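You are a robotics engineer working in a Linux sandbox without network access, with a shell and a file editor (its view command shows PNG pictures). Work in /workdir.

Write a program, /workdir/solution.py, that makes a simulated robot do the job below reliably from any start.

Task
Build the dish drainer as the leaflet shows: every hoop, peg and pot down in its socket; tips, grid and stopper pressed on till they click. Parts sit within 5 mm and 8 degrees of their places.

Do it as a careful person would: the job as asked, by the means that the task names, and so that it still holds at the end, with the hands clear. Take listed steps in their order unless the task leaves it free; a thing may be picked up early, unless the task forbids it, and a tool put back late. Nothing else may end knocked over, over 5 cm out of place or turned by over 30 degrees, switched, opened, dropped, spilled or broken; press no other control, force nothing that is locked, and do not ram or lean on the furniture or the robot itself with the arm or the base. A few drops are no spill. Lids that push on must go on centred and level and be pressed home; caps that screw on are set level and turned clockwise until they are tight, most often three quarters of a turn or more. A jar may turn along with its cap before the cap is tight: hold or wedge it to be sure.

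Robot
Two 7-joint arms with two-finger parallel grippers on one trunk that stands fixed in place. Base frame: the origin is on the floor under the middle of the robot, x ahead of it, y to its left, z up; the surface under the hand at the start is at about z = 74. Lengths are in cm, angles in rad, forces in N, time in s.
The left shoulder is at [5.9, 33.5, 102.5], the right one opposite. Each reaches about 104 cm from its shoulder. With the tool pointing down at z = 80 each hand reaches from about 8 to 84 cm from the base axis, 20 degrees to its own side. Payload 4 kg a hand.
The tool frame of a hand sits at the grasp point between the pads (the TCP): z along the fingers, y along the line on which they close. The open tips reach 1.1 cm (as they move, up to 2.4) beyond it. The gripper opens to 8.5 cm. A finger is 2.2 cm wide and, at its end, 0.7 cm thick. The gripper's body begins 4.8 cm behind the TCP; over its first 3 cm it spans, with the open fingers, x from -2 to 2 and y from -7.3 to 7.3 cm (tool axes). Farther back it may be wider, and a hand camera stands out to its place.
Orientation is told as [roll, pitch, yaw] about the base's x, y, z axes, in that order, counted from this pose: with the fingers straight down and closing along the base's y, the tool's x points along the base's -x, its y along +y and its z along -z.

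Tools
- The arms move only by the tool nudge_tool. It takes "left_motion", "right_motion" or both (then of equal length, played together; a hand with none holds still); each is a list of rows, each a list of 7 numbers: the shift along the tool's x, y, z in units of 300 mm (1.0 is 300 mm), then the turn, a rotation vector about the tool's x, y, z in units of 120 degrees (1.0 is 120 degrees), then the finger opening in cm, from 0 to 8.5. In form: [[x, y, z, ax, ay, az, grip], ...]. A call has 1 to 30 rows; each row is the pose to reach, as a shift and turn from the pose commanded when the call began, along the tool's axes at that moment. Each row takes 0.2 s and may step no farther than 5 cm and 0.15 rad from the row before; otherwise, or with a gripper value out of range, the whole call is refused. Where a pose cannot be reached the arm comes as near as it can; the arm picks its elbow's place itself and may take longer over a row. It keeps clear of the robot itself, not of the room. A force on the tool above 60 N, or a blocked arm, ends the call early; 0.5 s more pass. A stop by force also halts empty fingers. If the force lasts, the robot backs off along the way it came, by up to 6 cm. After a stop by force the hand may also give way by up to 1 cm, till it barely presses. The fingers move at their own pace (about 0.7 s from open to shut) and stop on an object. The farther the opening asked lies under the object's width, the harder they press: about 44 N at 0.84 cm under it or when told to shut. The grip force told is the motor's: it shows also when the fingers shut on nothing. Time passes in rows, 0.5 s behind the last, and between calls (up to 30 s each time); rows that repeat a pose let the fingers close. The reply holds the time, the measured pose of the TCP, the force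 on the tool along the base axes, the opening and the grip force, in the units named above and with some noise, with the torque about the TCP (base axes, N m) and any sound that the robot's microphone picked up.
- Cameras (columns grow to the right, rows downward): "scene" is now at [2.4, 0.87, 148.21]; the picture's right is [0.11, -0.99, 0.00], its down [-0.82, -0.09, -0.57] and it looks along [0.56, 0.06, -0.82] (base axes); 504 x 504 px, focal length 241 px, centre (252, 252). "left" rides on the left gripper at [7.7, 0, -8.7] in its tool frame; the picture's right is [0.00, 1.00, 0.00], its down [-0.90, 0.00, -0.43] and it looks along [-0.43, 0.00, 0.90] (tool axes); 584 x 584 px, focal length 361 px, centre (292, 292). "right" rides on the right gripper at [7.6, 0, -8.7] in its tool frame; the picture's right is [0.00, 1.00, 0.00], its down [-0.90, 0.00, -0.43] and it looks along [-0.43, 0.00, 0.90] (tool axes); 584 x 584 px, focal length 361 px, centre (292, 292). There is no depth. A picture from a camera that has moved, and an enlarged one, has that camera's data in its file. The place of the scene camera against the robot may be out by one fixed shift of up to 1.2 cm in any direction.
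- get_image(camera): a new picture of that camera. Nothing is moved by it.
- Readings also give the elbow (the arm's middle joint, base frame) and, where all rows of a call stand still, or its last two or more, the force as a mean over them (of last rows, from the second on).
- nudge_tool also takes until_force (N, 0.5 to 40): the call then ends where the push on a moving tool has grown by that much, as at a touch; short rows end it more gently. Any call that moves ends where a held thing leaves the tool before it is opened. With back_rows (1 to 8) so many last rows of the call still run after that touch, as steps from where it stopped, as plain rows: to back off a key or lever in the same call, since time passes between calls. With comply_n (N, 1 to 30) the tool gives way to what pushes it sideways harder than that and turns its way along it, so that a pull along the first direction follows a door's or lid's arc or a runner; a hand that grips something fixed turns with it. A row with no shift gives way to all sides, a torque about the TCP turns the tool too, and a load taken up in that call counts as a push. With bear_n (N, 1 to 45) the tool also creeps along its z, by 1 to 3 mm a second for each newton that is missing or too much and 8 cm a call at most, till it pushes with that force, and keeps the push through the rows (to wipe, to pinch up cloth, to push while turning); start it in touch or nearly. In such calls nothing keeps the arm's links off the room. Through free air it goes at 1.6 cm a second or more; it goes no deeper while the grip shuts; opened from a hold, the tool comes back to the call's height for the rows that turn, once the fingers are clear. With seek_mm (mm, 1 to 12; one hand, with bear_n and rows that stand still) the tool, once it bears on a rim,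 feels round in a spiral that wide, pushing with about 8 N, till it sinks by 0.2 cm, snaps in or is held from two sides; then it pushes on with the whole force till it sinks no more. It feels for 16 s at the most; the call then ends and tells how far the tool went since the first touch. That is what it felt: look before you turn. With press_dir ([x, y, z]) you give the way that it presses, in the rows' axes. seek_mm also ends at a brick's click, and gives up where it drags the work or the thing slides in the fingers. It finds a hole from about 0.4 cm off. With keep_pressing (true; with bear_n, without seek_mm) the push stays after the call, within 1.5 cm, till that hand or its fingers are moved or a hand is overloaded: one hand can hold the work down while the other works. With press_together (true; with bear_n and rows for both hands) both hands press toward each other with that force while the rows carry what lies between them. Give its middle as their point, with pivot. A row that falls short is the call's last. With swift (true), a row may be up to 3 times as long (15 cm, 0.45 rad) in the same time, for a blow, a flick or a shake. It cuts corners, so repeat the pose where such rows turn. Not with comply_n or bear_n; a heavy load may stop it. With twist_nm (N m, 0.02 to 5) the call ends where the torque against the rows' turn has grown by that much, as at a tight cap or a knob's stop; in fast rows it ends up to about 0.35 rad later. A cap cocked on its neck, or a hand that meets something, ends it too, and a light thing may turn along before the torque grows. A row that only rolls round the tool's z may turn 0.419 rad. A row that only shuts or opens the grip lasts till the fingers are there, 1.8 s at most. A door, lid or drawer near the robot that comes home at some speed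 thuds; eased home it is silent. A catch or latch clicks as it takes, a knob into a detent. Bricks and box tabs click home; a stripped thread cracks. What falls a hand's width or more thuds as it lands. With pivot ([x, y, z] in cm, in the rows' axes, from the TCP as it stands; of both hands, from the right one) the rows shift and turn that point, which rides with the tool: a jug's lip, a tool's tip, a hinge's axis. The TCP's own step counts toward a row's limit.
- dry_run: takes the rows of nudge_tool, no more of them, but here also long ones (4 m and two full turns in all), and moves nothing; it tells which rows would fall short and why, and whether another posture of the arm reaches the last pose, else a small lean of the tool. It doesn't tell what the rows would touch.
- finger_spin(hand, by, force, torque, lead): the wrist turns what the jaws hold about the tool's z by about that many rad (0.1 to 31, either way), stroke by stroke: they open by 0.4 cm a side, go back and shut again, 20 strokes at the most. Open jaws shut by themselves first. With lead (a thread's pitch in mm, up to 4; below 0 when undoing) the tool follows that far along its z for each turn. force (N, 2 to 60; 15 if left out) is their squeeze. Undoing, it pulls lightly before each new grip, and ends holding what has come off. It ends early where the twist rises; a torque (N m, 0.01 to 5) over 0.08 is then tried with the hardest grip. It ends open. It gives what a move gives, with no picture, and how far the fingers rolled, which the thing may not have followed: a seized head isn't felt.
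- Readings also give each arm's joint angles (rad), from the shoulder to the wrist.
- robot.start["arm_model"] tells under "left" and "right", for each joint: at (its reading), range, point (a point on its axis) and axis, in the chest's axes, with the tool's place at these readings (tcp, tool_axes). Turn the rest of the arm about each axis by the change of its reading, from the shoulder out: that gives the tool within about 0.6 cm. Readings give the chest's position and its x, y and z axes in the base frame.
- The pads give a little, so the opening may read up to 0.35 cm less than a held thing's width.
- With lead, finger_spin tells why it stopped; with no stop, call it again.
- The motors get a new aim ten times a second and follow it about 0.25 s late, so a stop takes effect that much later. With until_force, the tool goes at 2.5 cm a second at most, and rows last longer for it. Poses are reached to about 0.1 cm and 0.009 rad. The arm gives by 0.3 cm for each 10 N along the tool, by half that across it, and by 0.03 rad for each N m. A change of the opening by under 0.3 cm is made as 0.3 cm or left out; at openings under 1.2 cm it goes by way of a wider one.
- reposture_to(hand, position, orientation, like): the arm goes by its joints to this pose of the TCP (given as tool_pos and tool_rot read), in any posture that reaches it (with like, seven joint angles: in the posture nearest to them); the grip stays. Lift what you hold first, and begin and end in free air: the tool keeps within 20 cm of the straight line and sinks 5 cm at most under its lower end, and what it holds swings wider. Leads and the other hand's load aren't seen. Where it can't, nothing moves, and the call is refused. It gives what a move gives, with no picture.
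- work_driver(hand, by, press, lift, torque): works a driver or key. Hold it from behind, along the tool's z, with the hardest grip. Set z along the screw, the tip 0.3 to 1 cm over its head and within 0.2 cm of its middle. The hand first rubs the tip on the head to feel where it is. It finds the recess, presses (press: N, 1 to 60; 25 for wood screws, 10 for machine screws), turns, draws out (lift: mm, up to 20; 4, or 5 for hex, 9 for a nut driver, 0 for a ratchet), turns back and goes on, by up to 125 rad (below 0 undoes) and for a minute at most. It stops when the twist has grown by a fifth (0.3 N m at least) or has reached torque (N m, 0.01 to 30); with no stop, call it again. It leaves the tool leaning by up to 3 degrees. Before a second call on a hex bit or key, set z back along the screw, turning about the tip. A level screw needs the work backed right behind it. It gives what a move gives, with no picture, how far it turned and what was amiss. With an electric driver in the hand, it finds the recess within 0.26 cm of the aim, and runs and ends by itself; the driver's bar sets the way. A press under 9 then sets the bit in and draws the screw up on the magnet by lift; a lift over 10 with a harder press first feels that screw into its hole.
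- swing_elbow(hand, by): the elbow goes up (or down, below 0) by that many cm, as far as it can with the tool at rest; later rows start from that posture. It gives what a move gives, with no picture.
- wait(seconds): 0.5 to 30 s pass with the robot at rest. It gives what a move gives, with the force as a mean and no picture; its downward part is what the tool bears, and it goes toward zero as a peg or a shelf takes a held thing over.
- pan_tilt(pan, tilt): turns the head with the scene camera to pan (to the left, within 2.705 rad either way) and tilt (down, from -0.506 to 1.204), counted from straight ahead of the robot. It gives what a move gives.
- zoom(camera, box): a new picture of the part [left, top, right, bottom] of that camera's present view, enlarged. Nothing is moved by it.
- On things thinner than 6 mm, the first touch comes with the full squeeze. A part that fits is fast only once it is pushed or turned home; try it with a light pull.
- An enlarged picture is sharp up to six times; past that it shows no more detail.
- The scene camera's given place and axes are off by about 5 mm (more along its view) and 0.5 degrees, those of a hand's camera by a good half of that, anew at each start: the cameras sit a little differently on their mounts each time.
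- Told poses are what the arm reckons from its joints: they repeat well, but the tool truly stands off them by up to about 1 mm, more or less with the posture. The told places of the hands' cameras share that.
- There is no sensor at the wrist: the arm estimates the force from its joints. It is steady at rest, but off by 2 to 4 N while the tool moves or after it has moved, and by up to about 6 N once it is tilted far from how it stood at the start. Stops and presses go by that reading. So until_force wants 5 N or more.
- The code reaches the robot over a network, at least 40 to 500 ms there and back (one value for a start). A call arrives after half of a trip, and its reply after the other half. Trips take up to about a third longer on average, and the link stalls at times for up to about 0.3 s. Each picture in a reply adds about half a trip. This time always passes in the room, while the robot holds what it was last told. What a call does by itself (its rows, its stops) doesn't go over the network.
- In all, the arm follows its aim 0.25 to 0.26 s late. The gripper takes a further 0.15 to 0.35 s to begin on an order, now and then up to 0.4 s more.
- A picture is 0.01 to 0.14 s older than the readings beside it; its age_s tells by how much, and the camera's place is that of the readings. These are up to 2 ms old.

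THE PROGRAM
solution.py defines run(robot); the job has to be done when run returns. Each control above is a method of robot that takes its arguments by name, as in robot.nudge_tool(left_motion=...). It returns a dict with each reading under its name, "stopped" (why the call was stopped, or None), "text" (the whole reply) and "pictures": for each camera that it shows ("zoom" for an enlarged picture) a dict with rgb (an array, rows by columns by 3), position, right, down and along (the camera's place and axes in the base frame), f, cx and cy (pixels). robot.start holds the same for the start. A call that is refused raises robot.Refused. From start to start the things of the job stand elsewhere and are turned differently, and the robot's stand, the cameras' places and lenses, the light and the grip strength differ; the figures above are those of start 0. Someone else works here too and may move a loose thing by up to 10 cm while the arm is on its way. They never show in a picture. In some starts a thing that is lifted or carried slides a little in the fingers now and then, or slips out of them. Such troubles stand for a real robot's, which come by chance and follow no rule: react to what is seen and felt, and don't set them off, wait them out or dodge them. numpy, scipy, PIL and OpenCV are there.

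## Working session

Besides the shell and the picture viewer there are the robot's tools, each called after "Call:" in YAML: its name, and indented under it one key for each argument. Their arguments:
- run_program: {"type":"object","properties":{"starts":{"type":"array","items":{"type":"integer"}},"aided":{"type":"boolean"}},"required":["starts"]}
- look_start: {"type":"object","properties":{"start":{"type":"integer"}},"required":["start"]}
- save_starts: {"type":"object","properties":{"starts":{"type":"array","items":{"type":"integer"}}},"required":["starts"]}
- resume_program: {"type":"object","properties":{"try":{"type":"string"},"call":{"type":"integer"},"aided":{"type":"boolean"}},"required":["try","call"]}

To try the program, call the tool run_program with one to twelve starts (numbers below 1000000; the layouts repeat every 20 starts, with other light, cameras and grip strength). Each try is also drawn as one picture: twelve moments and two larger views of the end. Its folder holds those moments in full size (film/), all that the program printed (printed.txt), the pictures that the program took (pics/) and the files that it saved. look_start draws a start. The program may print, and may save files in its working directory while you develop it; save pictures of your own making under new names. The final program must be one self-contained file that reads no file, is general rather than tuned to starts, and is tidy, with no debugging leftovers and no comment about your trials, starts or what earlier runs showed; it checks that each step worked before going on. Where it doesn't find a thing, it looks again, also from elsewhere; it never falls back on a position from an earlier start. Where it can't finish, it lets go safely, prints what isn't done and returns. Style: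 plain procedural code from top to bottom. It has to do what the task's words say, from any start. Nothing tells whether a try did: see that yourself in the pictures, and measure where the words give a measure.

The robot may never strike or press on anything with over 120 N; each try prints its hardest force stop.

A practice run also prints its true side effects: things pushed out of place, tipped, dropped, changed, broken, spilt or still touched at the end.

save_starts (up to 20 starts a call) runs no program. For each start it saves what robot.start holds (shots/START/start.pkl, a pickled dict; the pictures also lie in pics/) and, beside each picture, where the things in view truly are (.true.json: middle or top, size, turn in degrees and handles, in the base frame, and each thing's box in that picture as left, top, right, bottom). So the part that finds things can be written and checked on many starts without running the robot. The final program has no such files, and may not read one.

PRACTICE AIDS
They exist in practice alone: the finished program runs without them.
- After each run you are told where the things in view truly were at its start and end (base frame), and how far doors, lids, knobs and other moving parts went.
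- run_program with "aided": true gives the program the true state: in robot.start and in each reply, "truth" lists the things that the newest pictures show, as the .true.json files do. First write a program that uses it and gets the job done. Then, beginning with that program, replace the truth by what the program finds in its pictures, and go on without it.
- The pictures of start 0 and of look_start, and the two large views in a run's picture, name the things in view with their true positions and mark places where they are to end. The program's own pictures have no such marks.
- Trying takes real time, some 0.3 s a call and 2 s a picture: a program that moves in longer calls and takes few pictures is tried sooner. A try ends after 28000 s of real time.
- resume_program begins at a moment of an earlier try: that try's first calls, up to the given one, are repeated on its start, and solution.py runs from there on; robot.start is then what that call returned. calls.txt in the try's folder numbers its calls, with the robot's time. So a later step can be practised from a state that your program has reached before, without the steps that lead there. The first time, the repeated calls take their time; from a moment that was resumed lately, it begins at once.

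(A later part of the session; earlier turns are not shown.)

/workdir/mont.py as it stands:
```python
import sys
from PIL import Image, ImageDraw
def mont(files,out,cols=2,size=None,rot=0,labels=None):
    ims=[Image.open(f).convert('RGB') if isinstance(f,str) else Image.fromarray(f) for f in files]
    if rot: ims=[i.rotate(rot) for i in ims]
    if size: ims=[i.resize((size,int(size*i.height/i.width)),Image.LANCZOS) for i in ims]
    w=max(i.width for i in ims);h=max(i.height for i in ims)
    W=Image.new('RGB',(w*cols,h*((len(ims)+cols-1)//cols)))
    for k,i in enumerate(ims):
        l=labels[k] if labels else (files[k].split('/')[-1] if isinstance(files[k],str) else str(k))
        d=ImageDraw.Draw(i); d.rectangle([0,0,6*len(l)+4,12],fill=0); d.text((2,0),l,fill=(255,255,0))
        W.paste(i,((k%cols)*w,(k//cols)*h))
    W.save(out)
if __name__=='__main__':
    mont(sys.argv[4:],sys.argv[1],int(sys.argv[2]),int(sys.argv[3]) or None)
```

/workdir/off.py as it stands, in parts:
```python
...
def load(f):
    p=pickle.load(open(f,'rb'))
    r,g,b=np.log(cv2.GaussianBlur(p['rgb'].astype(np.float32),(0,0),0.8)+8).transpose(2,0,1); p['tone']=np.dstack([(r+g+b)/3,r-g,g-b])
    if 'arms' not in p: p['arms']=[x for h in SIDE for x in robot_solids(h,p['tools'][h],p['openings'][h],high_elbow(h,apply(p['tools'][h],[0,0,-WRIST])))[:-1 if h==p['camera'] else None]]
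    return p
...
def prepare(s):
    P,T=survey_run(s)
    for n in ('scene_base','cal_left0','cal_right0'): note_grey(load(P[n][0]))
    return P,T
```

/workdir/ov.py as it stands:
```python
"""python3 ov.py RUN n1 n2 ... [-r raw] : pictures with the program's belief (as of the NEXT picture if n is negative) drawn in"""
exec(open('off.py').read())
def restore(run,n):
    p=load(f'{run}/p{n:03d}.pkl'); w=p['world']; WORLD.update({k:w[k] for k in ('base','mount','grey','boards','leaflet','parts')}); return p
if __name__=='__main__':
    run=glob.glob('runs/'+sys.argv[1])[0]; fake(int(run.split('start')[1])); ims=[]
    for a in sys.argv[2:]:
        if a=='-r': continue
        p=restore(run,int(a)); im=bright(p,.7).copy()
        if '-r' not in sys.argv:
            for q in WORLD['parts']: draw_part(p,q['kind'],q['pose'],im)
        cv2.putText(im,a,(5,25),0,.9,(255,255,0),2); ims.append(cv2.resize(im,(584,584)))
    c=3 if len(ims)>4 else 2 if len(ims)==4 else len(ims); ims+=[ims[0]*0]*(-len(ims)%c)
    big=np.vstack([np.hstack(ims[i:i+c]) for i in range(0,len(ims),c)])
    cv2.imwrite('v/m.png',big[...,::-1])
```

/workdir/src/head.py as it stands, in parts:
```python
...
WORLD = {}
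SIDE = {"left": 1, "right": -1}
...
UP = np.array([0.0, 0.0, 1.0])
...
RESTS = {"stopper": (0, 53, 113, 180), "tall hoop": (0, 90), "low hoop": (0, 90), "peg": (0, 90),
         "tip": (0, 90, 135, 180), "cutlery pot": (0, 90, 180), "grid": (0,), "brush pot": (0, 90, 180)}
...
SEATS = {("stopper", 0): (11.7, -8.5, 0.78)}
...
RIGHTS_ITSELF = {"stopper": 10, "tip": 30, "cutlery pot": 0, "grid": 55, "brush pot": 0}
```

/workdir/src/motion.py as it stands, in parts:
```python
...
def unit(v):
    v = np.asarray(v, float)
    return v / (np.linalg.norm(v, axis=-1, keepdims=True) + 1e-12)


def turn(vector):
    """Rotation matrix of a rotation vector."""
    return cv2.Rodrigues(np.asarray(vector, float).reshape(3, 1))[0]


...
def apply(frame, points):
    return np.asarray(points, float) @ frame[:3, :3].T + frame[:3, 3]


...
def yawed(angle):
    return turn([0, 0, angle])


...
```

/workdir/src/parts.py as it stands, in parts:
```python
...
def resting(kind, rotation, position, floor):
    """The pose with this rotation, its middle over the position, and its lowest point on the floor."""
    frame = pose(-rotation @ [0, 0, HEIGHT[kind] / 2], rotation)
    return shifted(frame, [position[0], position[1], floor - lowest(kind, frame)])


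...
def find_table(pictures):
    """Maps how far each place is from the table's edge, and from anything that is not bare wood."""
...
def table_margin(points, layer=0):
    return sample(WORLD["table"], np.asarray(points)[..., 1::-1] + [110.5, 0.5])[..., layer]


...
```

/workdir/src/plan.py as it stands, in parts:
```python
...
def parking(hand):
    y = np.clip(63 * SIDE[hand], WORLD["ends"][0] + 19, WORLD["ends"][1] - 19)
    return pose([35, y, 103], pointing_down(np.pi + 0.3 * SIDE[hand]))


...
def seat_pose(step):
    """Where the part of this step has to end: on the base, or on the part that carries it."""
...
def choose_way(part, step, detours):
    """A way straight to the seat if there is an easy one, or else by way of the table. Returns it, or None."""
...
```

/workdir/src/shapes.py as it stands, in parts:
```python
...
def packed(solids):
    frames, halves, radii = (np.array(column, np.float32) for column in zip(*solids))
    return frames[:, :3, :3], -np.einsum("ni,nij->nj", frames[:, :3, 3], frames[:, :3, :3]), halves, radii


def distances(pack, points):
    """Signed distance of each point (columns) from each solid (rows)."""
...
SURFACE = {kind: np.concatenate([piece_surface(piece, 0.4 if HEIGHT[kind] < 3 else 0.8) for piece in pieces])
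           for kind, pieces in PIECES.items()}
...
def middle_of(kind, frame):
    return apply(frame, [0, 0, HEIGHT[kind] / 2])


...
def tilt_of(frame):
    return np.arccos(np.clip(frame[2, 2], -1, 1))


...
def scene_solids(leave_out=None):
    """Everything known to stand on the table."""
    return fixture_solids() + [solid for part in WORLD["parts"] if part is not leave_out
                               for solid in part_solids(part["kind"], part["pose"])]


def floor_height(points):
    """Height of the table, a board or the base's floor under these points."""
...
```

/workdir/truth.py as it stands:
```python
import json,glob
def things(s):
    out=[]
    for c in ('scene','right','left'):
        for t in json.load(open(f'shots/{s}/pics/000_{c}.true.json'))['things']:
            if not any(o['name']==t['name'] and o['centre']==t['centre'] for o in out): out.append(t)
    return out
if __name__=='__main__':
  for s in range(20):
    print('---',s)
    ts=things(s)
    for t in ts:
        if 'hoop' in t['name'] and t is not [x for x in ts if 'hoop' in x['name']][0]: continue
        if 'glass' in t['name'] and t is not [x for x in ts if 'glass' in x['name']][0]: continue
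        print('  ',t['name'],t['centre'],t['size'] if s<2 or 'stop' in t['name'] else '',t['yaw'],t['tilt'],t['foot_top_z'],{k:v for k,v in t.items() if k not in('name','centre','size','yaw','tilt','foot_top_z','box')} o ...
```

```bash
cd /workdir && cat t21.py; cat src/shapes.py
```

```text
"""lying hoop/peg -> seat feasibility"""
exec(open('off.py').read())
import io,copy
LOG=io.StringIO()
for s in eval(sys.argv[1]):
    P,T=prepare(s); W=pickle.load(open(f'v/world{s}.pkl','rb')); WORLD.update(W); find_table([load(P['scene'][0])]); WORLD.update(unexplored=False,ends=(min(WORLD['ends'][0],-77.),100.)); WORLD['aim']={h:parking(h) for h in SIDE}; out=[]; t0=time.time()
    for step in list(SEATS)[:10]:
        kind=step[0]; part=next(p for p in WORLD['parts'] if p['kind']==kind and p['place'] is None)
        if step in (('tall hoop',0),('tall hoop',2),('low hoop',0),('low hoop',2),('peg',0),('peg',2)):
            angles=np.abs(holds(kind)[1]); slants=np.where(angles>1.6,np.inf,.4*(angles>0)+1.3*angles**2); cs=[]
            for spot in free_spots(part):
                for hd in range(0,360,60):
                    part['pose']=resting(kind,yawed(np.radians(hd))@turn([0,np.pi/2,0]),spot,74); w=plan_transfer(part,*seat_goals(step),slants,25); cs.append(w['cost'] if w else 99)
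            out.append(f"{kind[0]}{step[1]} {min(cs):.0f}/{np.median(cs):.0f}")
        part.update(place=step,pose=seat_pose(step))
    print(s,round(np.degrees(np.arctan2(WORLD['base'][1,0],WORLD['base'][0,0]))),WORLD['base'][:2,3].round(),' '.join(out),f'{time.time()-t0:.0f}s',flush=True)


# ---------------------------------------------------------------- shapes
# A piece is a convex body of revolution: (frame, rings), each ring a height and a radius.
# A solid is an upright slab with rounded corners: (frame, half sizes of its core, corner radius).

def frame_along(origin, axis):
    """A frame with its z along the axis and its y level."""
    axis = unit(axis)
    return pose(origin, yawed(np.arctan2(axis[1], axis[0])) @ turn([0, np.arccos(np.clip(axis[2], -1, 1)), 0]))


def lathe(*rings):
    return np.eye(4), np.array(rings, float)


def rod(start, end, radius):
    length = np.linalg.norm(np.subtract(end, start))
    return frame_along(start, np.subtract(end, start)), np.array([[0, radius], [length, radius]])


def hoop_pieces(height):
    bend = [(2.25 + 2.25 * np.cos(a), height - 2.85 + 2.25 * np.sin(a)) for a in np.linspace(0, np.pi / 2, 4)]
    line = [(0, y, z) for y, z in [(4.5, 1.9)] + bend + [(-y, z) for y, z in bend[::-1]] + [(-4.5, 1.9)]]
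    return ([rod((0, y, 0), (0, y, 1.9), 0.42) for y in (-4.5, 4.5)]
            + [rod(a, b, 0.6) for a, b in zip(line, line[1:])])


def piece_points(piece, count=32):
    frame, rings = piece
    angles = np.arange(count) * 2 * np.pi / count
    return apply(frame, np.concatenate([np.c_[r * np.cos(angles), r * np.sin(angles), np.full(count, z)]
                                        for z, r in rings]))


def piece_solid(piece):
    frame, rings = piece
    low, high = rings[0, 0], rings[-1, 0]
    return frame @ pose([0, 0, (low + high) / 2]), np.array([0, 0, (high - low) / 2]), rings[:, 1].max()


def block(low, high, radius=0.0):
    low, high = np.minimum(low, high), np.maximum(low, high)
    return pose((low + high) / 2), (high - low) / 2 - [radius, radius, 0], radius


def placed(frame, solids):
    return [(frame @ own, half, radius) for own, half, radius in solids]


def packed(solids):
    frames, halves, radii = (np.array(column, np.float32) for column in zip(*solids))
    return frames[:, :3, :3], -np.einsum("ni,nij->nj", frames[:, :3, 3], frames[:, :3, :3]), halves, radii


def distances(pack, points):
    """Signed distance of each point (columns) from each solid (rows)."""
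    rotations, shifts, halves, radii = pack
    beyond = np.abs(np.asarray(points, np.float32) @ rotations + shifts[:, None]) - halves[:, None]
    x, y, z = beyond[..., 0], beyond[..., 1], beyond[..., 2]
    side = np.hypot(np.maximum(x, 0), np.maximum(y, 0)) + np.minimum(np.maximum(x, y), 0) - radii[:, None]
    return np.hypot(np.maximum(side, 0), np.maximum(z, 0)) + np.minimum(np.maximum(side, z), 0)


def piece_surface(piece, spacing):
    frame, rings = piece
    profile = np.r_[[[rings[0, 0], 0]], rings, [[rings[-1, 0], 0]]]
    steps = [np.linspace(a, b, int(np.linalg.norm(b - a) / spacing) + 1, endpoint=False)
             for a, b in zip(profile, profile[1:])]
    return np.concatenate([piece_points((frame, [ring]), int(6.3 * ring[1] / spacing) + 2)
                           for ring in np.concatenate(steps)])


PIECES = {
    "stopper": [lathe((0, 0.63), (0.12, 0.75), (0.85, 0.75)), lathe((0.85, 1.4), (1.15, 1.4)),
                lathe((1.15, 0.7), (2.5, 0.78), (2.7, 0.6))],
    "tall hoop": hoop_pieces(11.47),
    "low hoop": hoop_pieces(8.17),
    "peg": [lathe((0, 0.42), (0.12, 0.52), (1.9, 0.52)), lathe((1.9, 0.72), (10.0, 0.72)),
            lathe((10.0, 0.47), (10.7, 0.47), (10.8, 0.37))],
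    "tip": [lathe((0, 1.05), (0.85, 1.05), (1.35, 1.0), (1.88, 0.56))],
    "cutlery pot": [lathe((0, 2.47), (0.2, 2.65), (9.8, 2.65))],
    "grid": [lathe((0, 3.0), (0.85, 3.0), (1.25, 2.95))],
    "brush pot": [lathe((0, 2.47), (0.2, 2.65), (6.6, 2.65))],
}
CLOUDS = {kind: [piece_points(piece) for piece in pieces] for kind, pieces in PIECES.items()}
HEIGHT = {kind: np.concatenate(clouds)[:, 2].max() for kind, clouds in CLOUDS.items()}
SURFACE = {kind: np.concatenate([piece_surface(piece, 0.4 if HEIGHT[kind] < 3 else 0.8) for piece in pieces])
           for kind, pieces in PIECES.items()}


def finger_length(opening):
    """How far the fingertips reach beyond the TCP."""
    return np.sqrt(5.75 ** 2 - (opening / 2 - 0.57) ** 2) - 3.3


def gripper_solids(opening):
    """Fingers, links, body, wrist and, last, the camera, in the tool frame."""
    w, tip = opening / 2, finger_length(opening)
    solids = []
    for s in (-1, 1):
        solids += [block([-1.1, s * w, tip - 3.75], [1.1, s * (w + 0.75), tip]),
                   block([-1.1, s * (w + 0.75), tip - 3.75], [1.1, s * (w + 1.5), tip - 1.7]),
                   block([-1.4, s * (w + 0.2), tip - 4.4], [1.4, s * (w + 2.3), tip - 3.75]),
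                   block([-1.95, s * (w + 0.2), -4.8], [1.95, s * (w + 3.1), tip - 4.4])]
    near, far = max(w + 3.1, 4.8), max(w + 2.8, 6.0)
    return solids + [block([-1.95, -near, -6.3], [1.95, near, -4.8]),
                     block([-1.95, -far, -10.5], [1.95, far, -6.3]),
                     block([-3.9, -3.9, -25], [3.9, 3.9, -7.8], 3.9),
                     block([-5.5, -5.5, -36], [5.5, 5.5, -25], 5.5),
                     block([-5.7, -1.4, -13.3], [-3, 1.4, -8.3]),
                     block([3, -4.5, -19], [7.6, 4.5, -13.5]),
                     block([4.5, -1.4, -13.5], [9.8, 1.4, -7.7])]


def robot_solids(hand, tool, opening, elbow):
    wrist = apply(tool, [0, 0, -WRIST])
    return ([piece_solid(rod(SHOULDER[hand], elbow, 6.0)), piece_solid(rod(elbow, wrist, 5.5))]
            + placed(tool, gripper_solids(opening)))


def arm_solids(hand):
    return robot_solids(hand, tool_pose(hand), reading(hand, "opening"), reading(hand, "elbow"))


def part_solids(kind, frame):
    return placed(frame, [piece_solid(piece) for piece in PIECES[kind]])


def middle_of(kind, frame):
    return apply(frame, [0, 0, HEIGHT[kind] / 2])


def lowest(kind, frame):
    return apply(frame, np.concatenate(CLOUDS[kind]))[:, 2].min()


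def tilt_of(frame):
    return np.arccos(np.clip(frame[2, 2], -1, 1))


def fixture_solids():
    """The base with its sockets, the table, the boards and the leaflet."""
    table = block([-50, -150, TABLE - 10], [200, 150, TABLE])
    if WORLD["base"] is None:
        return [table]
    solids = [block([*-BASE_HALF, 0], [*BASE_HALF, BASE_FLOOR], 1.5)]
    for s in (-1, 1):
        solids += [block([-BASE_HALF[0] + 1, s * BASE_HALF[1], 0], [BASE_HALF[0] - 1, s * (BASE_HALF[1] - 0.4), 1.5]),
                   block([s * BASE_HALF[0], -BASE_HALF[1] + 1, 0], [s * (BASE_HALF[0] - 0.4), BASE_HALF[1] - 1, 1.5])]
    solids += [block([x - r, y - r, 0], [x + r, y + r, z], r) for (x, y, z), _, r in SOCKETS.values()]
    solids = placed(WORLD["base"], solids) + [table]
    for frame, holders in WORLD["boards"].values():
        solids += placed(frame, [block([*-BOARD_HALF, 0], [*BOARD_HALF, BOARD_TOP], 1.0)]
                         + [block([x - r, y - r, 0], [x + r, y + r, 2.4], r) for x, y, r in holders])
    return solids + leaflet_solids()


def leaflet_solids():
    if WORLD["leaflet"] is None:
        return []
    return (placed(WORLD["leaflet"] @ LEAFLET_LEAN, [block([-0.4, -21.5, 0], [1.5, 21.5, 30.5])])
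            + placed(WORLD["leaflet"], [block([0, -21.5, 0], [16, 21.5, 1])]))


def scene_solids(leave_out=None):
    """Everything known to stand on the table."""
    return fixture_solids() + [solid for part in WORLD["parts"] if part is not leave_out
                               for solid in part_solids(part["kind"], part["pose"])]


def floor_height(points):
    """Height of the table, a board or the base's floor under these points."""
    heights = np.full(np.shape(points)[:-1], TABLE)
    plates = [(frame, BOARD_HALF, BOARD_TOP) for frame, _ in WORLD["boards"].values()]
    for frame, half, top in plates + [(WORLD["base"], BASE_HALF, BASE_FLOOR)]:
        heights[(np.abs(apply(inverse(frame), points)[..., :2]) < half).all(-1)] = TABLE + top
    return heights


def surface_points(half, radius, spacing):
    """Points all over a solid's surface, in its own frame."""
    size = half + [radius, radius, 0]
    counts = np.ceil(2 * size / spacing).astype(int) + 1
    grid = np.stack(np.meshgrid(*(np.linspace(-1, 1, count) for count in counts), indexing="ij"), -1).reshape(-1, 3)
    points = grid[np.abs(grid).max(1) > 0.999] * size
    core = np.clip(points[:, :2], -half[:2], half[:2])
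    out = points[:, :2] - core
    points[:, :2] = core + out * np.minimum(1, radius / (np.linalg.norm(out, axis=1, keepdims=True) + 1e-9))
    return points
```

```bash
cd /workdir && cat > t22.py <<'EOF'
"""dropped part at random place -> is there a chain of ways?  python3 t22.py 'range(20)' [seed]"""
exec(open('off.py').read())
import io,copy
LOG=io.StringIO()
reachable=lambda h,w:True
def settle(k,F):
    tl=np.degrees(tilt_of(F)); rest=0 if tl<=RIGHTS_ITSELF.get(k,0)+5 else min(RESTS[k],key=lambda r:abs(r-tl)); c=middle_of(k,F)
    R=turn(unit(np.cross(UP,F[:3,2]))*np.radians(rest-tl))@F[:3,:3]
    return resting(k,R,c,floor_height(c[None])[0])
def chain(part,step):
    out=[]
    for det in range(7):
        WORLD['shunned']=[]; w=choose_way(part,step,det)
        if w is None: return out+['NOWAY']
        out.append(f"{'d' if w['detour'] else 's'}{w['cost']:.0f}")
        if not w['detour']: return out
        part['pose']=settle(part['kind'],w['goal'])
    return out+['LONG']
if __name__=='__main__':
  seed=int(sys.argv[2]) if len(sys.argv)>2 else 0
  for s in eval(sys.argv[1]):
    rng=np.random.default_rng(s+100*seed)
    P,T=prepare(s); W=pickle.load(open(f'v/world{s}.pkl','rb')); WORLD.update(W); find_table([load(P['scene'][0])]); WORLD.update(unexplored=False,ends=(min(WORLD['ends'][0],-77.),100.)); WORLD['aim']={h:parking(h) for h in SIDE}
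    for step in SEATS:
        k=step[0]; part=next(p for p in WORLD['parts'] if p['kind']==k and p['place'] is None)
        if rng.random()<.5:
            a,b=middle_of(k,part['pose']),seat_pose(step)[:3,3]; pack=packed(scene_solids(part))
            for _ in range(999):
                c=a+rng.random()*(b-a)+[*rng.normal(0,5,2),0]; R=yawed(rng.uniform(0,7))@turn([0,np.radians(rng.choice(RESTS[k][1:] or [0])),0]); fl=floor_height(c[None])[0]; G=resting(k,R,c,fl)
                if table_margin(c[None])[0]>3 and distances(pack,apply(G,SURFACE[k])).min()>-.05: break
            part['pose']=G; t0=time.time(); state=copy.deepcopy({x:WORLD[x] for x in ('base','boards','leaflet','parts','table','ends')}); out=chain(part,step)
            print(s,step,'floor',round(fl-74,1),'tilt',round(np.degrees(tilt_of(G))),c[:2].round(),' '.join(out),f'{time.time()-t0:.0f}s',flush=True)
            if out[-1] in ('NOWAY','LONG'): pickle.dump((s,step,state),open(f'v/noway_{s}_{k.replace(" ","")}{step[1]}_{seed}.pkl','wb'))
        part.update(place=step,pose=seat_pose(step))
EOF
sed -i "s/WORLD.update({k:w\[k\] for k in ('base','mount','grey','boards','leaflet','parts')})/WORLD.update({k:w[k] for k in ('base','mount','grey','boards','leaflet','parts','offset','ends') if k in w})/" ov.py
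OMP_NUM_THREADS=1 timeout 100 python3 t22.py '[1]' && (OMP_NUM_THREADS=1 nohup python3 t22.py 'range(20)' > v/t22.txt 2>&1 &)
```

```text
1 ('tall hoop', 1) floor 0.8 tilt 90 [43. 30.] NOWAY 5s
1 ('tall hoop', 2) floor 0.8 tilt 90 [28. 28.] s10 0s
1 ('low hoop', 2) floor 0.8 tilt 90 [45. 28.] d5 s8 2s
1 ('peg', 1) floor 0.8 tilt 90 [ 29. -19.] s5 0s
1 ('tip', 0) floor 0.0 tilt 90 [ 20. -10.] d2 s2 0s
```

Call:
run_program:
  starts: [0,2,3,6,14,7,10,11,12,13,16,18]
  aided: true

```text
start 0: the program did not end by itself; ended at 84 s after 56 calls; force stops 0; side effects: none; picture: runs/017_start0/film.png
truly, at the start (base frame, cm): drainer base middle [50.9, 11.0, 75.3], turned -90.0 degrees; tall hoop middle [42.8, 49.5, 80.6], turned -90.0 degrees; tall hoop middle [57.8, 49.6, 80.6], turned -90.0 degrees; tall hoop middle [42.9, 42.0, 80.6], turned -90.0 degrees; low hoop middle [57.9, 42.1, 78.9], turned -90.0 degrees; low hoop middle [42.9, 34.5, 78.9], turned -90.0 degrees; low hoop middle [57.9, 34.6, 78.9], turned -90.0 degrees; glass peg middle [37.8, -24.8, 80.2], turned -92.0 degrees; glass peg middle [44.0, -25.1, 80.2], turned -92.0 degrees; glass peg middle [50.1, -25.3, 80.2], turned -92.0 degrees; cutlery pot middle [71.5, -33.3, 76.7], turned -102.0 degrees; brush pot middle [53.6, -15.4, 78.1], turned 29.0 degrees; peg tip middle [62.3, -14.1, 75.7], turned -178.0 degrees; peg tip middle [37.3, -16.4, 75.7], turned -103.0 degrees; peg tip middle [33.6, -32.0, 75.7], turned -97.0 degrees; cutlery grid middle [31.3, -37.5, 75.0], turned 90.0 degrees
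truly, at the end (base frame, cm): drainer base middle [50.9, 11.0, 75.3], turned -90.0 degrees; tall hoop middle [42.8, 49.5, 80.6], turned -90.0 degrees; tall hoop middle [57.8, 49.6, 80.6], turned -90.0 degrees; tall hoop middle [42.9, 42.0, 80.6], turned -90.0 degrees; low hoop middle [57.9, 42.1, 78.9], turned -90.0 degrees; low hoop middle [42.9, 34.5, 78.9], turned -90.0 degrees; low hoop middle [57.9, 34.6, 78.9], turned -90.0 degrees; glass peg middle [37.8, -24.8, 80.2], turned -92.0 degrees; glass peg middle [44.0, -25.1, 80.2], turned -92.0 degrees; glass peg middle [50.1, -25.3, 80.2], turned -92.0 degrees; cutlery pot middle [71.5, -33.3, 76.7], turned -102.0 degrees; brush pot middle [53.6, -15.4, 78.1], turned 29.0 degrees; peg tip middle [62.3, -14.1, 75.7], turned -178.0 degrees; peg tip middle [37.3, -16.4, 75.7], turned -103.0 degrees; peg tip middle [33.6, -32.0, 75.7], turned -97.0 degrees; cutlery grid middle [31.3, -37.5, 75.0], turned 90.0 degrees

start 2: the program ran to its end; ended at 708 s after 475 calls; force stops 0; side effects: none; picture: runs/017_start2/film.png
truly, at the start (base frame, cm): drainer base middle [36.3, 1.0, 75.3], turned -177.0 degrees; tall hoop middle [31.1, 45.5, 80.6], turned -93.0 degrees; tall hoop middle [46.1, 44.8, 80.6], turned -93.0 degrees; tall hoop middle [30.8, 38.0, 80.6], turned -93.0 degrees; low hoop middle [45.8, 37.3, 78.9], turned -93.0 degrees; low hoop middle [30.4, 30.5, 78.9], turned -93.0 degrees; low hoop middle [45.4, 29.8, 78.9], turned -93.0 degrees; glass peg middle [27.6, -27.9, 80.2], turned -96.0 degrees; glass peg middle [33.8, -28.6, 80.2], turned -96.0 degrees; glass peg middle [40.0, -29.3, 80.2], turned -96.0 degrees; cutlery pot middle [56.2, -42.0, 79.3], turned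 165.0 degrees; brush pot middle [35.4, -17.1, 78.1], turned 87.0 degrees; peg tip middle [22.6, -23.3, 75.3], turned -126.0 degrees; peg tip middle [34.0, -25.1, 75.7], turned 84.0 degrees; peg tip middle [44.3, -29.6, 75.7], turned 158.0 degrees; cutlery grid middle [54.3, -30.0, 75.4], turned 20.0 degrees
truly, at the end (base frame, cm): drainer base middle [36.3, 1.0, 75.3], turned -177.0 degrees; tall hoop middle [43.3, -2.7, 80.5], turned -177.0 degrees; tall hoop middle [46.8, -2.5, 80.5], turned -177.0 degrees; tall hoop middle [50.3, -2.3, 80.5], turned -177.0 degrees; low hoop middle [32.8, -3.2, 78.8], turned -177.0 degrees; low hoop middle [36.3, -3.0, 78.8], turned -177.0 degrees; low hoop middle [39.8, -2.9, 78.8], turned -177.0 degrees; glass peg middle [33.4, 8.6, 80.1], turned -98.0 degrees; glass peg middle [40.9, 9.1, 80.1], turned -138.0 degrees; glass peg middle [48.4, 9.4, 80.1], turned -63.0 degrees; cutlery pot middle [24.9, -6.3, 79.6], turned -40.0 degrees; brush pot middle [24.5, 1.6, 78.0], turned 77.0 degrees; peg tip middle [40.9, 9.1, 85.6], turned -7.0 degrees; peg tip middle [48.4, 9.4, 85.6], turned 53.0 degrees; peg tip middle [33.4, 8.6, 85.6], turned -153.0 degrees; cutlery grid middle [24.9, -6.3, 84.3], turned 70.0 degrees

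start 3: the program ran to its end; ended at 669 s after 502 calls; force stops 0; side effects: none; picture: runs/017_start3/film.png
truly, at the start (base frame, cm): drainer base middle [48.3, 1.7, 75.3], turned 173.0 degrees; tall hoop middle [41.3, 38.8, 80.6], turned -94.0 degrees; tall hoop middle [56.2, 37.7, 80.6], turned -94.0 degrees; tall hoop middle [40.7, 31.3, 80.6], turned -94.0 degrees; low hoop middle [55.7, 30.2, 78.9], turned -94.0 degrees; low hoop middle [40.1, 23.8, 78.9], turned -94.0 degrees; low hoop middle [55.1, 22.7, 78.9], turned -94.0 degrees; glass peg middle [35.4, -26.9, 80.2], turned -95.0 degrees; glass peg middle [41.6, -27.4, 80.2], turned -95.0 degrees; glass peg middle [47.8, -27.9, 80.2], turned -95.0 degrees; cutlery pot middle [56.1, -30.1, 79.7], turned -94.0 degrees; brush pot middle [60.9, -19.8, 78.1], turned 176.0 degrees; peg tip middle [43.7, -16.4, 75.7], turned 9.0 degrees; peg tip middle [47.6, -21.8, 75.7], turned 72.0 degrees; peg tip middle [63.5, -44.9, 75.0], turned -177.0 degrees; cutlery grid middle [45.6, -39.3, 75.4], turned 81.0 degrees
truly, at the end (base frame, cm): drainer base middle [48.3, 1.7, 75.3], turned 173.0 degrees; tall hoop middle [54.6, -3.1, 80.5], turned 173.0 degrees; tall hoop middle [58.1, -3.5, 80.5], turned 173.0 degrees; tall hoop middle [61.6, -3.9, 80.5], turned -7.0 degrees; low hoop middle [44.1, -1.9, 78.8], turned 173.0 degrees; low hoop middle [47.6, -2.3, 78.8], turned 173.0 degrees; low hoop middle [51.1, -2.7, 78.8], turned 173.0 degrees; glass peg middle [46.7, 9.7, 80.1], turned 176.0 degrees; glass peg middle [54.2, 8.9, 80.1], turned -57.0 degrees; glass peg middle [61.6, 8.0, 80.1], turned -86.0 degrees; cutlery pot middle [35.9, -3.6, 79.6], turned -54.0 degrees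; brush pot middle [36.9, 4.3, 78.0], turned -151.0 degrees; peg tip middle [61.6, 8.0, 85.6], turned 31.0 degrees; peg tip middle [54.2, 8.9, 85.6], turned 102.0 degrees; peg tip middle [46.7, 9.7, 85.6], turned 173.0 degrees; cutlery grid middle [35.9, -3.6, 84.3], turned 136.0 degrees

start 6: the program ran to its end; ended at 554 s after 404 calls; force stops 0; side effects: none; picture: runs/017_start6/film.png
truly, at the start (base frame, cm): drainer base middle [48.1, 7.4, 75.3], turned 2.0 degrees; tall hoop middle [42.2, 43.4, 80.6], turned -89.0 degrees; tall hoop middle [57.2, 43.6, 80.6], turned -89.0 degrees; tall hoop middle [42.3, 35.9, 80.6], turned -89.0 degrees; low hoop middle [57.3, 36.1, 78.9], turned -89.0 degrees; low hoop middle [42.4, 28.4, 78.9], turned -89.0 degrees; low hoop middle [57.4, 28.6, 78.9], turned -89.0 degrees; glass peg middle [37.4, -25.8, 80.2], turned -87.0 degrees; glass peg middle [43.6, -25.4, 80.2], turned -87.0 degrees; glass peg middle [49.8, -25.1, 80.2], turned -87.0 degrees; cutlery pot middle [56.3, -32.9, 79.7], turned -170.0 degrees; brush pot middle [58.5, -13.9, 78.1], turned 162.0 degrees; peg tip middle [39.1, -29.1, 75.7], turned 3.0 degrees; peg tip middle [35.6, -35.1, 75.7], turned -42.0 degrees; peg tip middle [47.3, -14.9, 75.7], turned 64.0 degrees; cutlery grid middle [46.9, -37.8, 75.3], turned 3.0 degrees
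truly, at the end (base frame, cm): drainer base middle [48.1, 7.4, 75.3], turned 2.0 degrees; tall hoop middle [37.7, 11.0, 80.5], turned -178.0 degrees; tall hoop middle [41.2, 11.1, 80.5], turned -178.0 degrees; tall hoop middle [34.2, 10.9, 80.5], turned -178.0 degrees; low hoop middle [51.7, 11.5, 78.8], turned -178.0 degrees; low hoop middle [44.7, 11.2, 78.8], turned -178.0 degrees; low hoop middle [48.2, 11.4, 78.8], turned -178.0 degrees; glass peg middle [35.9, -0.9, 80.1], turned -48.0 degrees; glass peg middle [43.4, -0.6, 80.1], turned -51.0 degrees; glass peg middle [50.9, -0.3, 80.1], turned -62.0 degrees; cutlery pot middle [59.6, 14.7, 79.6], turned -133.0 degrees; brush pot middle [59.9, 6.6, 78.0], turned 179.0 degrees; peg tip middle [43.4, -0.6, 85.6], turned 36.0 degrees; peg tip middle [50.9, -0.3, 85.6], turned -42.0 degrees; peg tip middle [35.9, -0.9, 85.6], turned 87.0 degrees; cutlery grid middle [59.6, 14.7, 84.3], turned -15.0 degrees

start 14: the program did not end by itself; ended at 90 s after 57 calls; force stops 0; side effects: none; picture: runs/017_start14/film.png
truly, at the start (base frame, cm): drainer base middle [43.9, 12.9, 75.3], turned -91.0 degrees; tall hoop middle [37.2, 52.4, 80.6], turned -93.0 degrees; tall hoop middle [52.2, 51.5, 80.6], turned -93.0 degrees; tall hoop middle [36.7, 44.9, 80.6], turned -93.0 degrees; low hoop middle [51.7, 44.0, 78.9], turned -93.0 degrees; low hoop middle [36.3, 37.4, 78.9], turned -93.0 degrees; low hoop middle [51.3, 36.5, 78.9], turned -93.0 degrees; glass peg middle [32.0, -19.5, 80.2], turned -90.0 degrees; glass peg middle [38.2, -19.5, 80.2], turned -90.0 degrees; glass peg middle [44.4, -19.5, 80.2], turned -90.0 degrees; cutlery pot middle [61.6, -25.9, 79.3], turned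 72.0 degrees; brush pot middle [58.2, -12.4, 78.1], turned 70.0 degrees; peg tip middle [26.4, -30.1, 75.3], turned 84.0 degrees; peg tip middle [28.4, -7.8, 75.7], turned -157.0 degrees; peg tip middle [52.9, -4.8, 75.0], turned 41.0 degrees; cutlery grid middle [43.0, -32.2, 75.2], turned -54.0 degrees
truly, at the end (base frame, cm): drainer base middle [43.9, 12.9, 75.3], turned -91.0 degrees; tall hoop middle [37.2, 52.4, 80.6], turned -93.0 degrees; tall hoop middle [52.2, 51.5, 80.6], turned -93.0 degrees; tall hoop middle [36.7, 44.9, 80.6], turned -93.0 degrees; low hoop middle [51.7, 44.0, 78.9], turned -93.0 degrees; low hoop middle [36.3, 37.4, 78.9], turned -93.0 degrees; low hoop middle [51.3, 36.5, 78.9], turned -93.0 degrees; glass peg middle [32.0, -19.5, 80.2], turned -90.0 degrees; glass peg middle [38.2, -19.5, 80.2], turned -90.0 degrees; glass peg middle [44.4, -19.5, 80.2], turned -90.0 degrees; cutlery pot middle [61.6, -25.9, 79.3], turned 72.0 degrees; brush pot middle [58.2, -12.4, 78.1], turned 70.0 degrees; peg tip middle [26.4, -30.1, 75.3], turned 84.0 degrees; peg tip middle [28.4, -7.8, 75.7], turned -157.0 degrees; peg tip middle [52.9, -4.8, 75.0], turned 41.0 degrees; cutlery grid middle [43.0, -32.2, 75.2], turned -54.0 degrees

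start 7: the program did not end by itself; ended at 130 s after 67 calls; force stops 0; side effects: none; picture: runs/017_start7/film.png
truly, at the start (base frame, cm): drainer base middle [57.7, 2.7, 75.3], turned -88.0 degrees; tall hoop middle [50.9, 42.1, 80.6], turned -88.0 degrees; tall hoop middle [65.9, 42.7, 80.6], turned -88.0 degrees; tall hoop middle [51.3, 34.6, 80.6], turned -88.0 degrees; low hoop middle [66.2, 35.2, 78.9], turned -88.0 degrees; low hoop middle [51.6, 27.1, 78.9], turned -88.0 degrees; low hoop middle [66.6, 27.7, 78.9], turned -88.0 degrees; glass peg middle [46.6, -30.0, 80.2], turned -90.0 degrees; glass peg middle [52.8, -30.1, 80.2], turned -90.0 degrees; glass peg middle [59.0, -30.1, 80.2], turned -90.0 degrees; cutlery pot middle [42.7, -37.3, 79.7], turned -78.0 degrees; brush pot middle [65.0, -25.7, 78.1], turned 143.0 degrees; peg tip middle [68.3, -41.4, 75.7], turned 155.0 degrees; peg tip middle [73.8, -19.8, 75.7], turned -91.0 degrees; peg tip middle [77.9, -24.9, 74.9], turned -124.0 degrees; cutlery grid middle [58.4, -39.4, 75.4], turned -49.0 degrees
truly, at the end (base frame, cm): drainer base middle [57.7, 2.7, 75.3], turned -88.0 degrees; tall hoop middle [50.9, 42.1, 80.6], turned -88.0 degrees; tall hoop middle [65.9, 42.7, 80.6], turned -88.0 degrees; tall hoop middle [51.3, 34.6, 80.6], turned -88.0 degrees; low hoop middle [66.2, 35.2, 78.9], turned -88.0 degrees; low hoop middle [51.6, 27.1, 78.9], turned -88.0 degrees; low hoop middle [66.6, 27.7, 78.9], turned -88.0 degrees; glass peg middle [46.6, -30.0, 80.2], turned -90.0 degrees; glass peg middle [52.8, -30.1, 80.2], turned -90.0 degrees; glass peg middle [59.0, -30.1, 80.2], turned -90.0 degrees; cutlery pot middle [42.7, -37.3, 79.7],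 turned -78.0 degrees; brush pot middle [65.0, -25.7, 78.1], turned 143.0 degrees; peg tip middle [68.3, -41.4, 75.7], turned 155.0 degrees; peg tip middle [73.8, -19.8, 75.7], turned -91.0 degrees; peg tip middle [77.9, -24.9, 74.9], turned -124.0 degrees; cutlery grid middle [58.4, -39.4, 75.4], turned -49.0 degrees

start 10: the program ran to its end; ended at 747 s after 440 calls; force stops 0; side effects: none; picture: runs/017_start10/film.png
truly, at the start (base frame, cm): drainer base middle [52.8, -1.7, 75.3], turned -90.0 degrees; tall hoop middle [46.0, 36.0, 80.6], turned -90.0 degrees; tall hoop middle [61.0, 36.0, 80.6], turned -90.0 degrees; tall hoop middle [46.0, 28.5, 80.6], turned -90.0 degrees; low hoop middle [61.0, 28.5, 78.9], turned -90.0 degrees; low hoop middle [46.0, 21.0, 78.9], turned -90.0 degrees; low hoop middle [61.0, 21.0, 78.9], turned -90.0 degrees; glass peg middle [42.0, -34.5, 80.2], turned -90.0 degrees; glass peg middle [48.2, -34.5, 80.2], turned -90.0 degrees; glass peg middle [54.4, -34.5, 80.2], turned -90.0 degrees; cutlery pot middle [71.8, -38.7, 79.3], turned -101.0 degrees; brush pot middle [67.7, -30.1, 78.1], turned -54.0 degrees; peg tip middle [58.5, -30.2, 75.7], turned -163.0 degrees; peg tip middle [56.9, -22.9, 75.7], turned 2.0 degrees; peg tip middle [51.2, -19.3, 74.9], turned -164.0 degrees; cutlery grid middle [53.6, -44.8, 75.4], turned -164.0 degrees
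truly, at the end (base frame, cm): drainer base middle [52.8, -1.7, 75.3], turned -90.0 degrees; tall hoop middle [56.8, 5.1, 80.5], turned -90.0 degrees; tall hoop middle [56.8, 8.5, 80.5], turned -90.0 degrees; tall hoop middle [56.8, 12.1, 80.5], turned -90.0 degrees; low hoop middle [56.8, -5.4, 78.8], turned -90.0 degrees; low hoop middle [56.8, -1.9, 78.8], turned -90.0 degrees; low hoop middle [56.8, 1.6, 78.8], turned -90.0 degrees; glass peg middle [44.9, 10.8, 80.1], turned -40.0 degrees; glass peg middle [45.0, 3.2, 80.1], turned -46.0 degrees; glass peg middle [45.0, -4.3, 80.1], turned -52.0 degrees; cutlery pot middle [59.6, -13.5, 79.6], turned -74.0 degrees; brush pot middle [51.5, -13.5, 78.0], turned -31.0 degrees; peg tip middle [45.0, -4.3, 85.6], turned -126.0 degrees; peg tip middle [45.0, 3.2, 85.6], turned 35.0 degrees; peg tip middle [44.9, 10.8, 85.6], turned -77.0 degrees; cutlery grid middle [59.6, -13.5, 84.3], turned -134.0 degrees

start 11: the program ran to its end; ended at 666 s after 424 calls; force stops 0; side effects: none; picture: runs/017_start11/film.png
truly, at the start (base frame, cm): drainer base middle [42.9, 2.1, 75.3], turned -91.0 degrees; tall hoop middle [31.6, 42.8, 80.6], turned -94.0 degrees; tall hoop middle [46.5, 41.7, 80.6], turned -94.0 degrees; tall hoop middle [31.0, 35.3, 80.6], turned -94.0 degrees; low hoop middle [45.9, 34.2, 78.9], turned -94.0 degrees; low hoop middle [30.4, 27.8, 78.9], turned -94.0 degrees; low hoop middle [45.4, 26.7, 78.9], turned -94.0 degrees; glass peg middle [27.0, -29.5, 80.2], turned -90.0 degrees; glass peg middle [33.2, -29.5, 80.2], turned -90.0 degrees; glass peg middle [39.4, -29.5, 80.2], turned -90.0 degrees; cutlery pot middle [47.7, -31.4, 79.7], turned -93.0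 degrees; brush pot middle [53.3, -22.0, 78.1], turned 81.0 degrees; peg tip middle [41.3, -18.2, 75.7], turned 179.0 degrees; peg tip middle [38.6, -34.8, 75.7], turned 154.0 degrees; peg tip middle [50.3, -42.4, 75.3], turned 133.0 degrees; cutlery grid middle [29.8, -38.1, 75.4], turned -78.0 degrees
truly, at the end (base frame, cm): drainer base middle [42.9, 2.0, 75.3], turned -91.0 degrees; tall hoop middle [47.0, 8.8, 80.5], turned -91.0 degrees; tall hoop middle [47.1, 12.3, 80.5], turned -91.0 degrees; tall hoop middle [47.2, 15.8, 80.5], turned -91.0 degrees; low hoop middle [46.9, -1.7, 78.8], turned -91.0 degrees; low hoop middle [47.0, 1.8, 78.8], turned -91.0 degrees; low hoop middle [47.0, 5.3, 78.8], turned -91.0 degrees; glass peg middle [35.1, -0.3, 80.1], turned -71.0 degrees; glass peg middle [35.3, 14.7, 80.1], turned -171.0 degrees; glass peg middle [35.1, 7.1, 80.1], turned -35.0 degrees; cutlery pot middle [49.7, -9.7, 79.6], turned -70.0 degrees; brush pot middle [41.6, -9.6, 78.0], turned 105.0 degrees; peg tip middle [35.3, 14.7, 85.6], turned -140.0 degrees; peg tip middle [35.1, 7.1, 85.6], turned -149.0 degrees; peg tip middle [35.1, -0.3, 85.6], turned 168.0 degrees; cutlery grid middle [49.7, -9.7, 84.3], turned -39.0 degrees

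start 12: the program ran to its end; ended at 594 s after 426 calls; force stops 0; side effects: none; picture: runs/017_start12/film.png
truly, at the start (base frame, cm): drainer base middle [52.6, 2.3, 75.3], turned -93.0 degrees; tall hoop middle [40.6, 42.7, 80.6], turned -89.0 degrees; tall hoop middle [55.6, 42.9, 80.6], turned -89.0 degrees; tall hoop middle [40.7, 35.2, 80.6], turned -89.0 degrees; low hoop middle [55.7, 35.4, 78.9], turned -89.0 degrees; low hoop middle [40.8, 27.7, 78.9], turned -89.0 degrees; low hoop middle [55.8, 27.9, 78.9], turned -89.0 degrees; glass peg middle [37.0, -29.5, 80.2], turned -90.0 degrees; glass peg middle [43.2, -29.5, 80.2], turned -90.0 degrees; glass peg middle [49.4, -29.5, 80.2], turned -90.0 degrees; cutlery pot middle [66.7, -35.5, 79.3], turned -104.0 degrees; brush pot middle [31.0, -27.7, 77.8], turned -97.0 degrees; peg tip middle [62.7, -41.4, 75.7], turned -92.0 degrees; peg tip middle [29.0, -36.8, 75.0], turned 51.0 degrees; peg tip middle [44.4, -19.9, 75.7], turned 115.0 degrees; cutlery grid middle [55.5, -35.7, 75.4], turned 107.0 degrees
truly, at the end (base frame, cm): drainer base middle [52.6, 2.3, 75.3], turned -93.0 degrees; tall hoop middle [57.0, 8.8, 80.5], turned -93.0 degrees; tall hoop middle [57.2, 12.3, 80.5], turned -93.0 degrees; tall hoop middle [57.4, 15.8, 80.5], turned -93.0 degrees; low hoop middle [56.4, -1.7, 78.8], turned -93.0 degrees; low hoop middle [56.6, 1.9, 78.8], turned -93.0 degrees; low hoop middle [56.8, 5.4, 78.8], turned -93.0 degrees; glass peg middle [44.6, 0.2, 80.1], turned -63.0 degrees; glass peg middle [45.5, 15.2, 80.1], turned -39.0 degrees; glass peg middle [45.1, 7.7, 80.1], turned -42.0 degrees; cutlery pot middle [58.7, -9.8, 79.6], turned -74.0 degrees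; brush pot middle [50.8, -9.3, 78.0], turned 52.0 degrees; peg tip middle [44.6, 0.2, 85.6], turned -46.0 degrees; peg tip middle [45.1, 7.7, 85.6], turned 107.0 degrees; peg tip middle [45.5, 15.2, 85.6], turned 145.0 degrees; cutlery grid middle [58.7, -9.8, 84.3], turned 135.0 degrees

start 13: the program ran to its end; ended at 573 s after 429 calls; force stops 0; side effects: none; picture: runs/017_start13/film.png
truly, at the start (base frame, cm): drainer base middle [57.6, 10.2, 75.3], turned -91.0 degrees; tall hoop middle [45.2, 50.1, 80.6], turned -84.0 degrees; tall hoop middle [60.1, 51.7, 80.6], turned -84.0 degrees; tall hoop middle [46.1, 42.6, 80.6], turned -84.0 degrees; low hoop middle [61.0, 44.3, 78.9], turned -84.0 degrees; low hoop middle [46.9, 35.1, 78.9], turned -84.0 degrees; low hoop middle [61.8, 36.8, 78.9], turned -84.0 degrees; glass peg middle [40.7, -26.1, 80.2], turned -87.0 degrees; glass peg middle [46.9, -25.8, 80.2], turned -87.0 degrees; glass peg middle [53.1, -25.5, 80.2], turned -87.0 degrees; cutlery pot middle [65.6, -29.7, 79.7], turned 160.0 degrees; brush pot middle [69.6, -21.0, 77.8], turned 124.0 degrees; peg tip middle [39.5, -10.3, 74.9], turned -7.0 degrees; peg tip middle [37.9, -20.8, 75.7], turned 68.0 degrees; peg tip middle [37.2, -32.8, 75.7], turned 35.0 degrees; cutlery grid middle [50.6, -36.9, 75.4], turned -158.0 degrees
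truly, at the end (base frame, cm): drainer base middle [57.6, 10.2, 75.3], turned -91.0 degrees; tall hoop middle [61.7, 17.0, 80.5], turned -91.0 degrees; tall hoop middle [61.7, 20.5, 80.5], turned -91.0 degrees; tall hoop middle [61.8, 24.0, 80.5], turned -91.0 degrees; low hoop middle [61.6, 6.5, 78.8], turned -91.0 degrees; low hoop middle [61.6, 10.0, 78.8], turned -91.0 degrees; low hoop middle [61.6, 13.5, 78.8], turned -90.0 degrees; glass peg middle [49.8, 7.8, 80.1], turned -57.0 degrees; glass peg middle [49.8, 15.3, 80.1], turned -48.0 degrees; glass peg middle [49.9, 22.8, 80.1], turned -36.0 degrees; cutlery pot middle [64.3, -1.4, 79.6], turned -179.0 degrees; brush pot middle [56.4, -1.4, 78.0], turned 137.0 degrees; peg tip middle [49.9, 22.8, 85.6], turned 33.0 degrees; peg tip middle [49.8, 15.3, 85.6], turned 31.0 degrees; peg tip middle [49.8, 7.8, 85.6], turned 77.0 degrees; cutlery grid middle [64.3, -1.4, 84.3], turned 163.0 degrees

start 16: the program ran to its end; ended at 814 s after 447 calls; force stops 0; side effects: none; picture: runs/017_start16/film.png
truly, at the start (base frame, cm): drainer base middle [57.7, 5.5, 75.3], turned -92.0 degrees; tall hoop middle [56.0, 45.0, 80.6], turned -85.0 degrees; tall hoop middle [70.9, 46.3, 80.6], turned -85.0 degrees; tall hoop middle [56.6, 37.6, 80.6], turned -85.0 degrees; low hoop middle [71.6, 38.9, 78.9], turned -85.0 degrees; low hoop middle [57.3, 30.1, 78.9], turned -85.0 degrees; low hoop middle [72.2, 31.4, 78.9], turned -85.0 degrees; glass peg middle [45.5, -30.8, 80.2], turned -88.0 degrees; glass peg middle [51.7, -30.6, 80.2], turned -88.0 degrees; glass peg middle [57.9, -30.4, 80.2], turned -88.0 degrees; cutlery pot middle [72.2, -33.6, 79.7], turned 101.0 degrees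; brush pot middle [68.0, -24.6, 78.1], turned -88.0 degrees; peg tip middle [48.1, -20.8, 75.7], turned 74.0 degrees; peg tip middle [53.8, -40.6, 75.7], turned -42.0 degrees; cutlery grid middle [45.3, -42.2, 75.4], turned -147.0 degrees; drain stopper middle [65.4, -38.5, 76.1], turned -60.0 degrees
truly, at the end (base frame, cm): drainer base middle [57.7, 5.4, 75.3], turned -92.0 degrees; tall hoop middle [62.0, 15.6, 80.5], turned -92.0 degrees; tall hoop middle [62.0, 12.1, 80.5], turned -92.0 degrees; tall hoop middle [62.2, 19.1, 80.5], turned -92.0 degrees; low hoop middle [61.6, 1.6, 78.8], turned -92.0 degrees; low hoop middle [61.8, 8.6, 78.8], turned -92.0 degrees; low hoop middle [61.7, 5.1, 78.8], turned -92.0 degrees; glass peg middle [50.0, 10.7, 80.1], turned -44.0 degrees; glass peg middle [50.3, 18.1, 80.1], turned -28.0 degrees; glass peg middle [49.8, 3.2, 80.1], turned -48.0 degrees; cutlery pot middle [64.2, -6.5, 79.6], turned 124.0 degrees; brush pot middle [56.1, -6.3, 78.0], turned -73.0 degrees; peg tip middle [50.3, 18.1, 85.6], turned 64.0 degrees; peg tip middle [50.0, 10.7, 85.6], turned 12.0 degrees; peg tip middle [49.8, 3.2, 85.6], turned 173.0 degrees; cutlery grid middle [64.2, -6.5, 84.3], turned -115.0 degrees

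start 18: the program ran to its end; ended at 825 s after 529 calls; force stops 0; side effects: none; picture: runs/017_start18/film.png
truly, at the start (base frame, cm): drainer base middle [59.4, 3.9, 75.3], turned 100.0 degrees; tall hoop middle [52.0, 45.7, 80.6], turned -92.0 degrees; tall hoop middle [67.0, 45.2, 80.6], turned -92.0 degrees; tall hoop middle [51.8, 38.2, 80.6], turned -92.0 degrees; low hoop middle [66.8, 37.7, 78.9], turned -92.0 degrees; low hoop middle [51.6, 30.7, 78.9], turned -92.0 degrees; low hoop middle [66.6, 30.2, 78.9], turned -92.0 degrees; glass peg middle [47.0, -29.5, 80.2], turned -90.0 degrees; glass peg middle [53.2, -29.5, 80.2], turned -90.0 degrees; glass peg middle [59.4, -29.5, 80.2], turned -90.0 degrees; cutlery pot middle [60.6, -37.3, 79.7], turned 171.0 degrees; brush pot middle [72.2, -24.4, 78.1], turned -90.0 degrees; peg tip middle [41.3, -20.1, 74.9], turned 53.0 degrees; peg tip middle [41.5, -35.9, 75.3], turned 17.0 degrees; peg tip middle [53.1, -26.1, 75.7], turned 165.0 degrees; cutlery grid middle [48.5, -39.0, 75.4], turned 34.0 degrees
truly, at the end (base frame, cm): drainer base middle [59.4, 3.9, 75.3], turned 100.0 degrees; tall hoop middle [57.2, -6.9, 80.5], turned -81.0 degrees; tall hoop middle [56.6, -3.5, 80.5], turned -80.0 degrees; tall hoop middle [57.8, -10.4, 80.5], turned -80.0 degrees; low hoop middle [54.9, 6.9, 78.8], turned -80.0 degrees; low hoop middle [56.1, 0.0, 78.8], turned -80.0 degrees; low hoop middle [55.5, 3.4, 78.8], turned -80.0 degrees; glass peg middle [66.7, 7.7, 80.1], turned -104.0 degrees; glass peg middle [67.9, 0.3, 80.1], turned -70.0 degrees; glass peg middle [69.1, -7.1, 80.1], turned -90.0 degrees; cutlery pot middle [50.8, 14.4, 79.6], turned -127.0 degrees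; brush pot middle [58.6, 15.7, 78.0], turned -57.0 degrees; peg tip middle [67.9, 0.3, 85.7], turned -144.0 degrees; peg tip middle [66.7, 7.7, 85.6], turned -151.0 degrees; peg tip middle [69.1, -7.1, 85.6], turned 140.0 degrees; cutlery grid middle [50.8, 14.4, 84.3], turned 53.0 degrees
```

```bash
cd /workdir; for s in 0 14 7; do echo "--- $s"; tail -c 600 runs/017_start$s/printed.txt; tail -4 runs/017_start$s/log.txt | cut -c1-200; tail -2 runs/017_start$s/calls.txt | cut -c1-150; done; python3 sm.py 017; free -m
```

```text
--- 0
  fit low hoop 0.74 [57.88 34.64 78.88] 0
  fit tall hoop 0.7 [57.76 49.63 80.53] 0
  fit tall hoop 0.65 [42.77 49.51 80.53] 0
  fit tall hoop 0.68 [42.84 42.02 80.53] 0
55 83.6 s nudge_tool
56 83.7 s zoom
--- 14
leaflet 0.29136503 (array([67.88,  8.4 ]), np.float64(0.08000000000000039))
  fit low hoop 0.78 [36.26 37.44 78.87] 0
  fit low hoop 0.77 [51.21 36.58 78.88] 0
  fit low hoop 0.76 [51.65 44.05 78.87] 0
56 89.7 s nudge_tool
57 89.9 s zoom
--- 7
  fit low hoop 0.73 [66.53 27.63 78.88] 0
  fit tall hoop 0.75 [65.91 42.64 80.53] 0
  fit tall hoop 0.75 [51.24 34.51 80.53] 0
  fit tall hoop 0.72 [50.92 41.99 80.53] 0
66 129.0 s nudge_tool
67 129.5 s zoom
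017_start0  D 
    
017_start2 OK 707.2 142 pictures 
    sto0: det det dry dry i | tip1: det i
017_start3 OK 668.5 159 pictures 
    peg0: MOVED drying board [ 46.9 -27.8  75.2] [ i | tip0: i i | tip2: det det i | cut0: LOST[ 56 -30 82] h i | gri0: i noclick prT
017_start6 OK 553.1 130 pictures 
    
017_start7  D 
    None: STR
017_start10 OK 744.8 138 pictures 
    tip0: det dry det i
017_start11 OK 664.7 134 pictures 
    tip2: det i
017_start12 OK 593.3 134 pictures 
    tip1: det i
017_start13 OK 572.6 143 pictures 
    None: h
017_start14  D 
    
017_start16 OK 811.8 138 pictures 
    tal0: MOVED drying board [64.1 38.2 75.2] [arr i | tip2: det dry det i
017_start18 BAD [(('tip', 1), [-0.0, -0.0, 0.1], 9)] unclicked [('tip', 1)] 823.2 148 pictures 
    sto0: det MISS det MISS det i | tal0: dry i | tip1: i i STOP noclick STOP prF STOP prF
               total        used        free      shared  buff/cache   available
Mem:            3984         420        2733          13        1072        3564
Swap:              0           0           0
```

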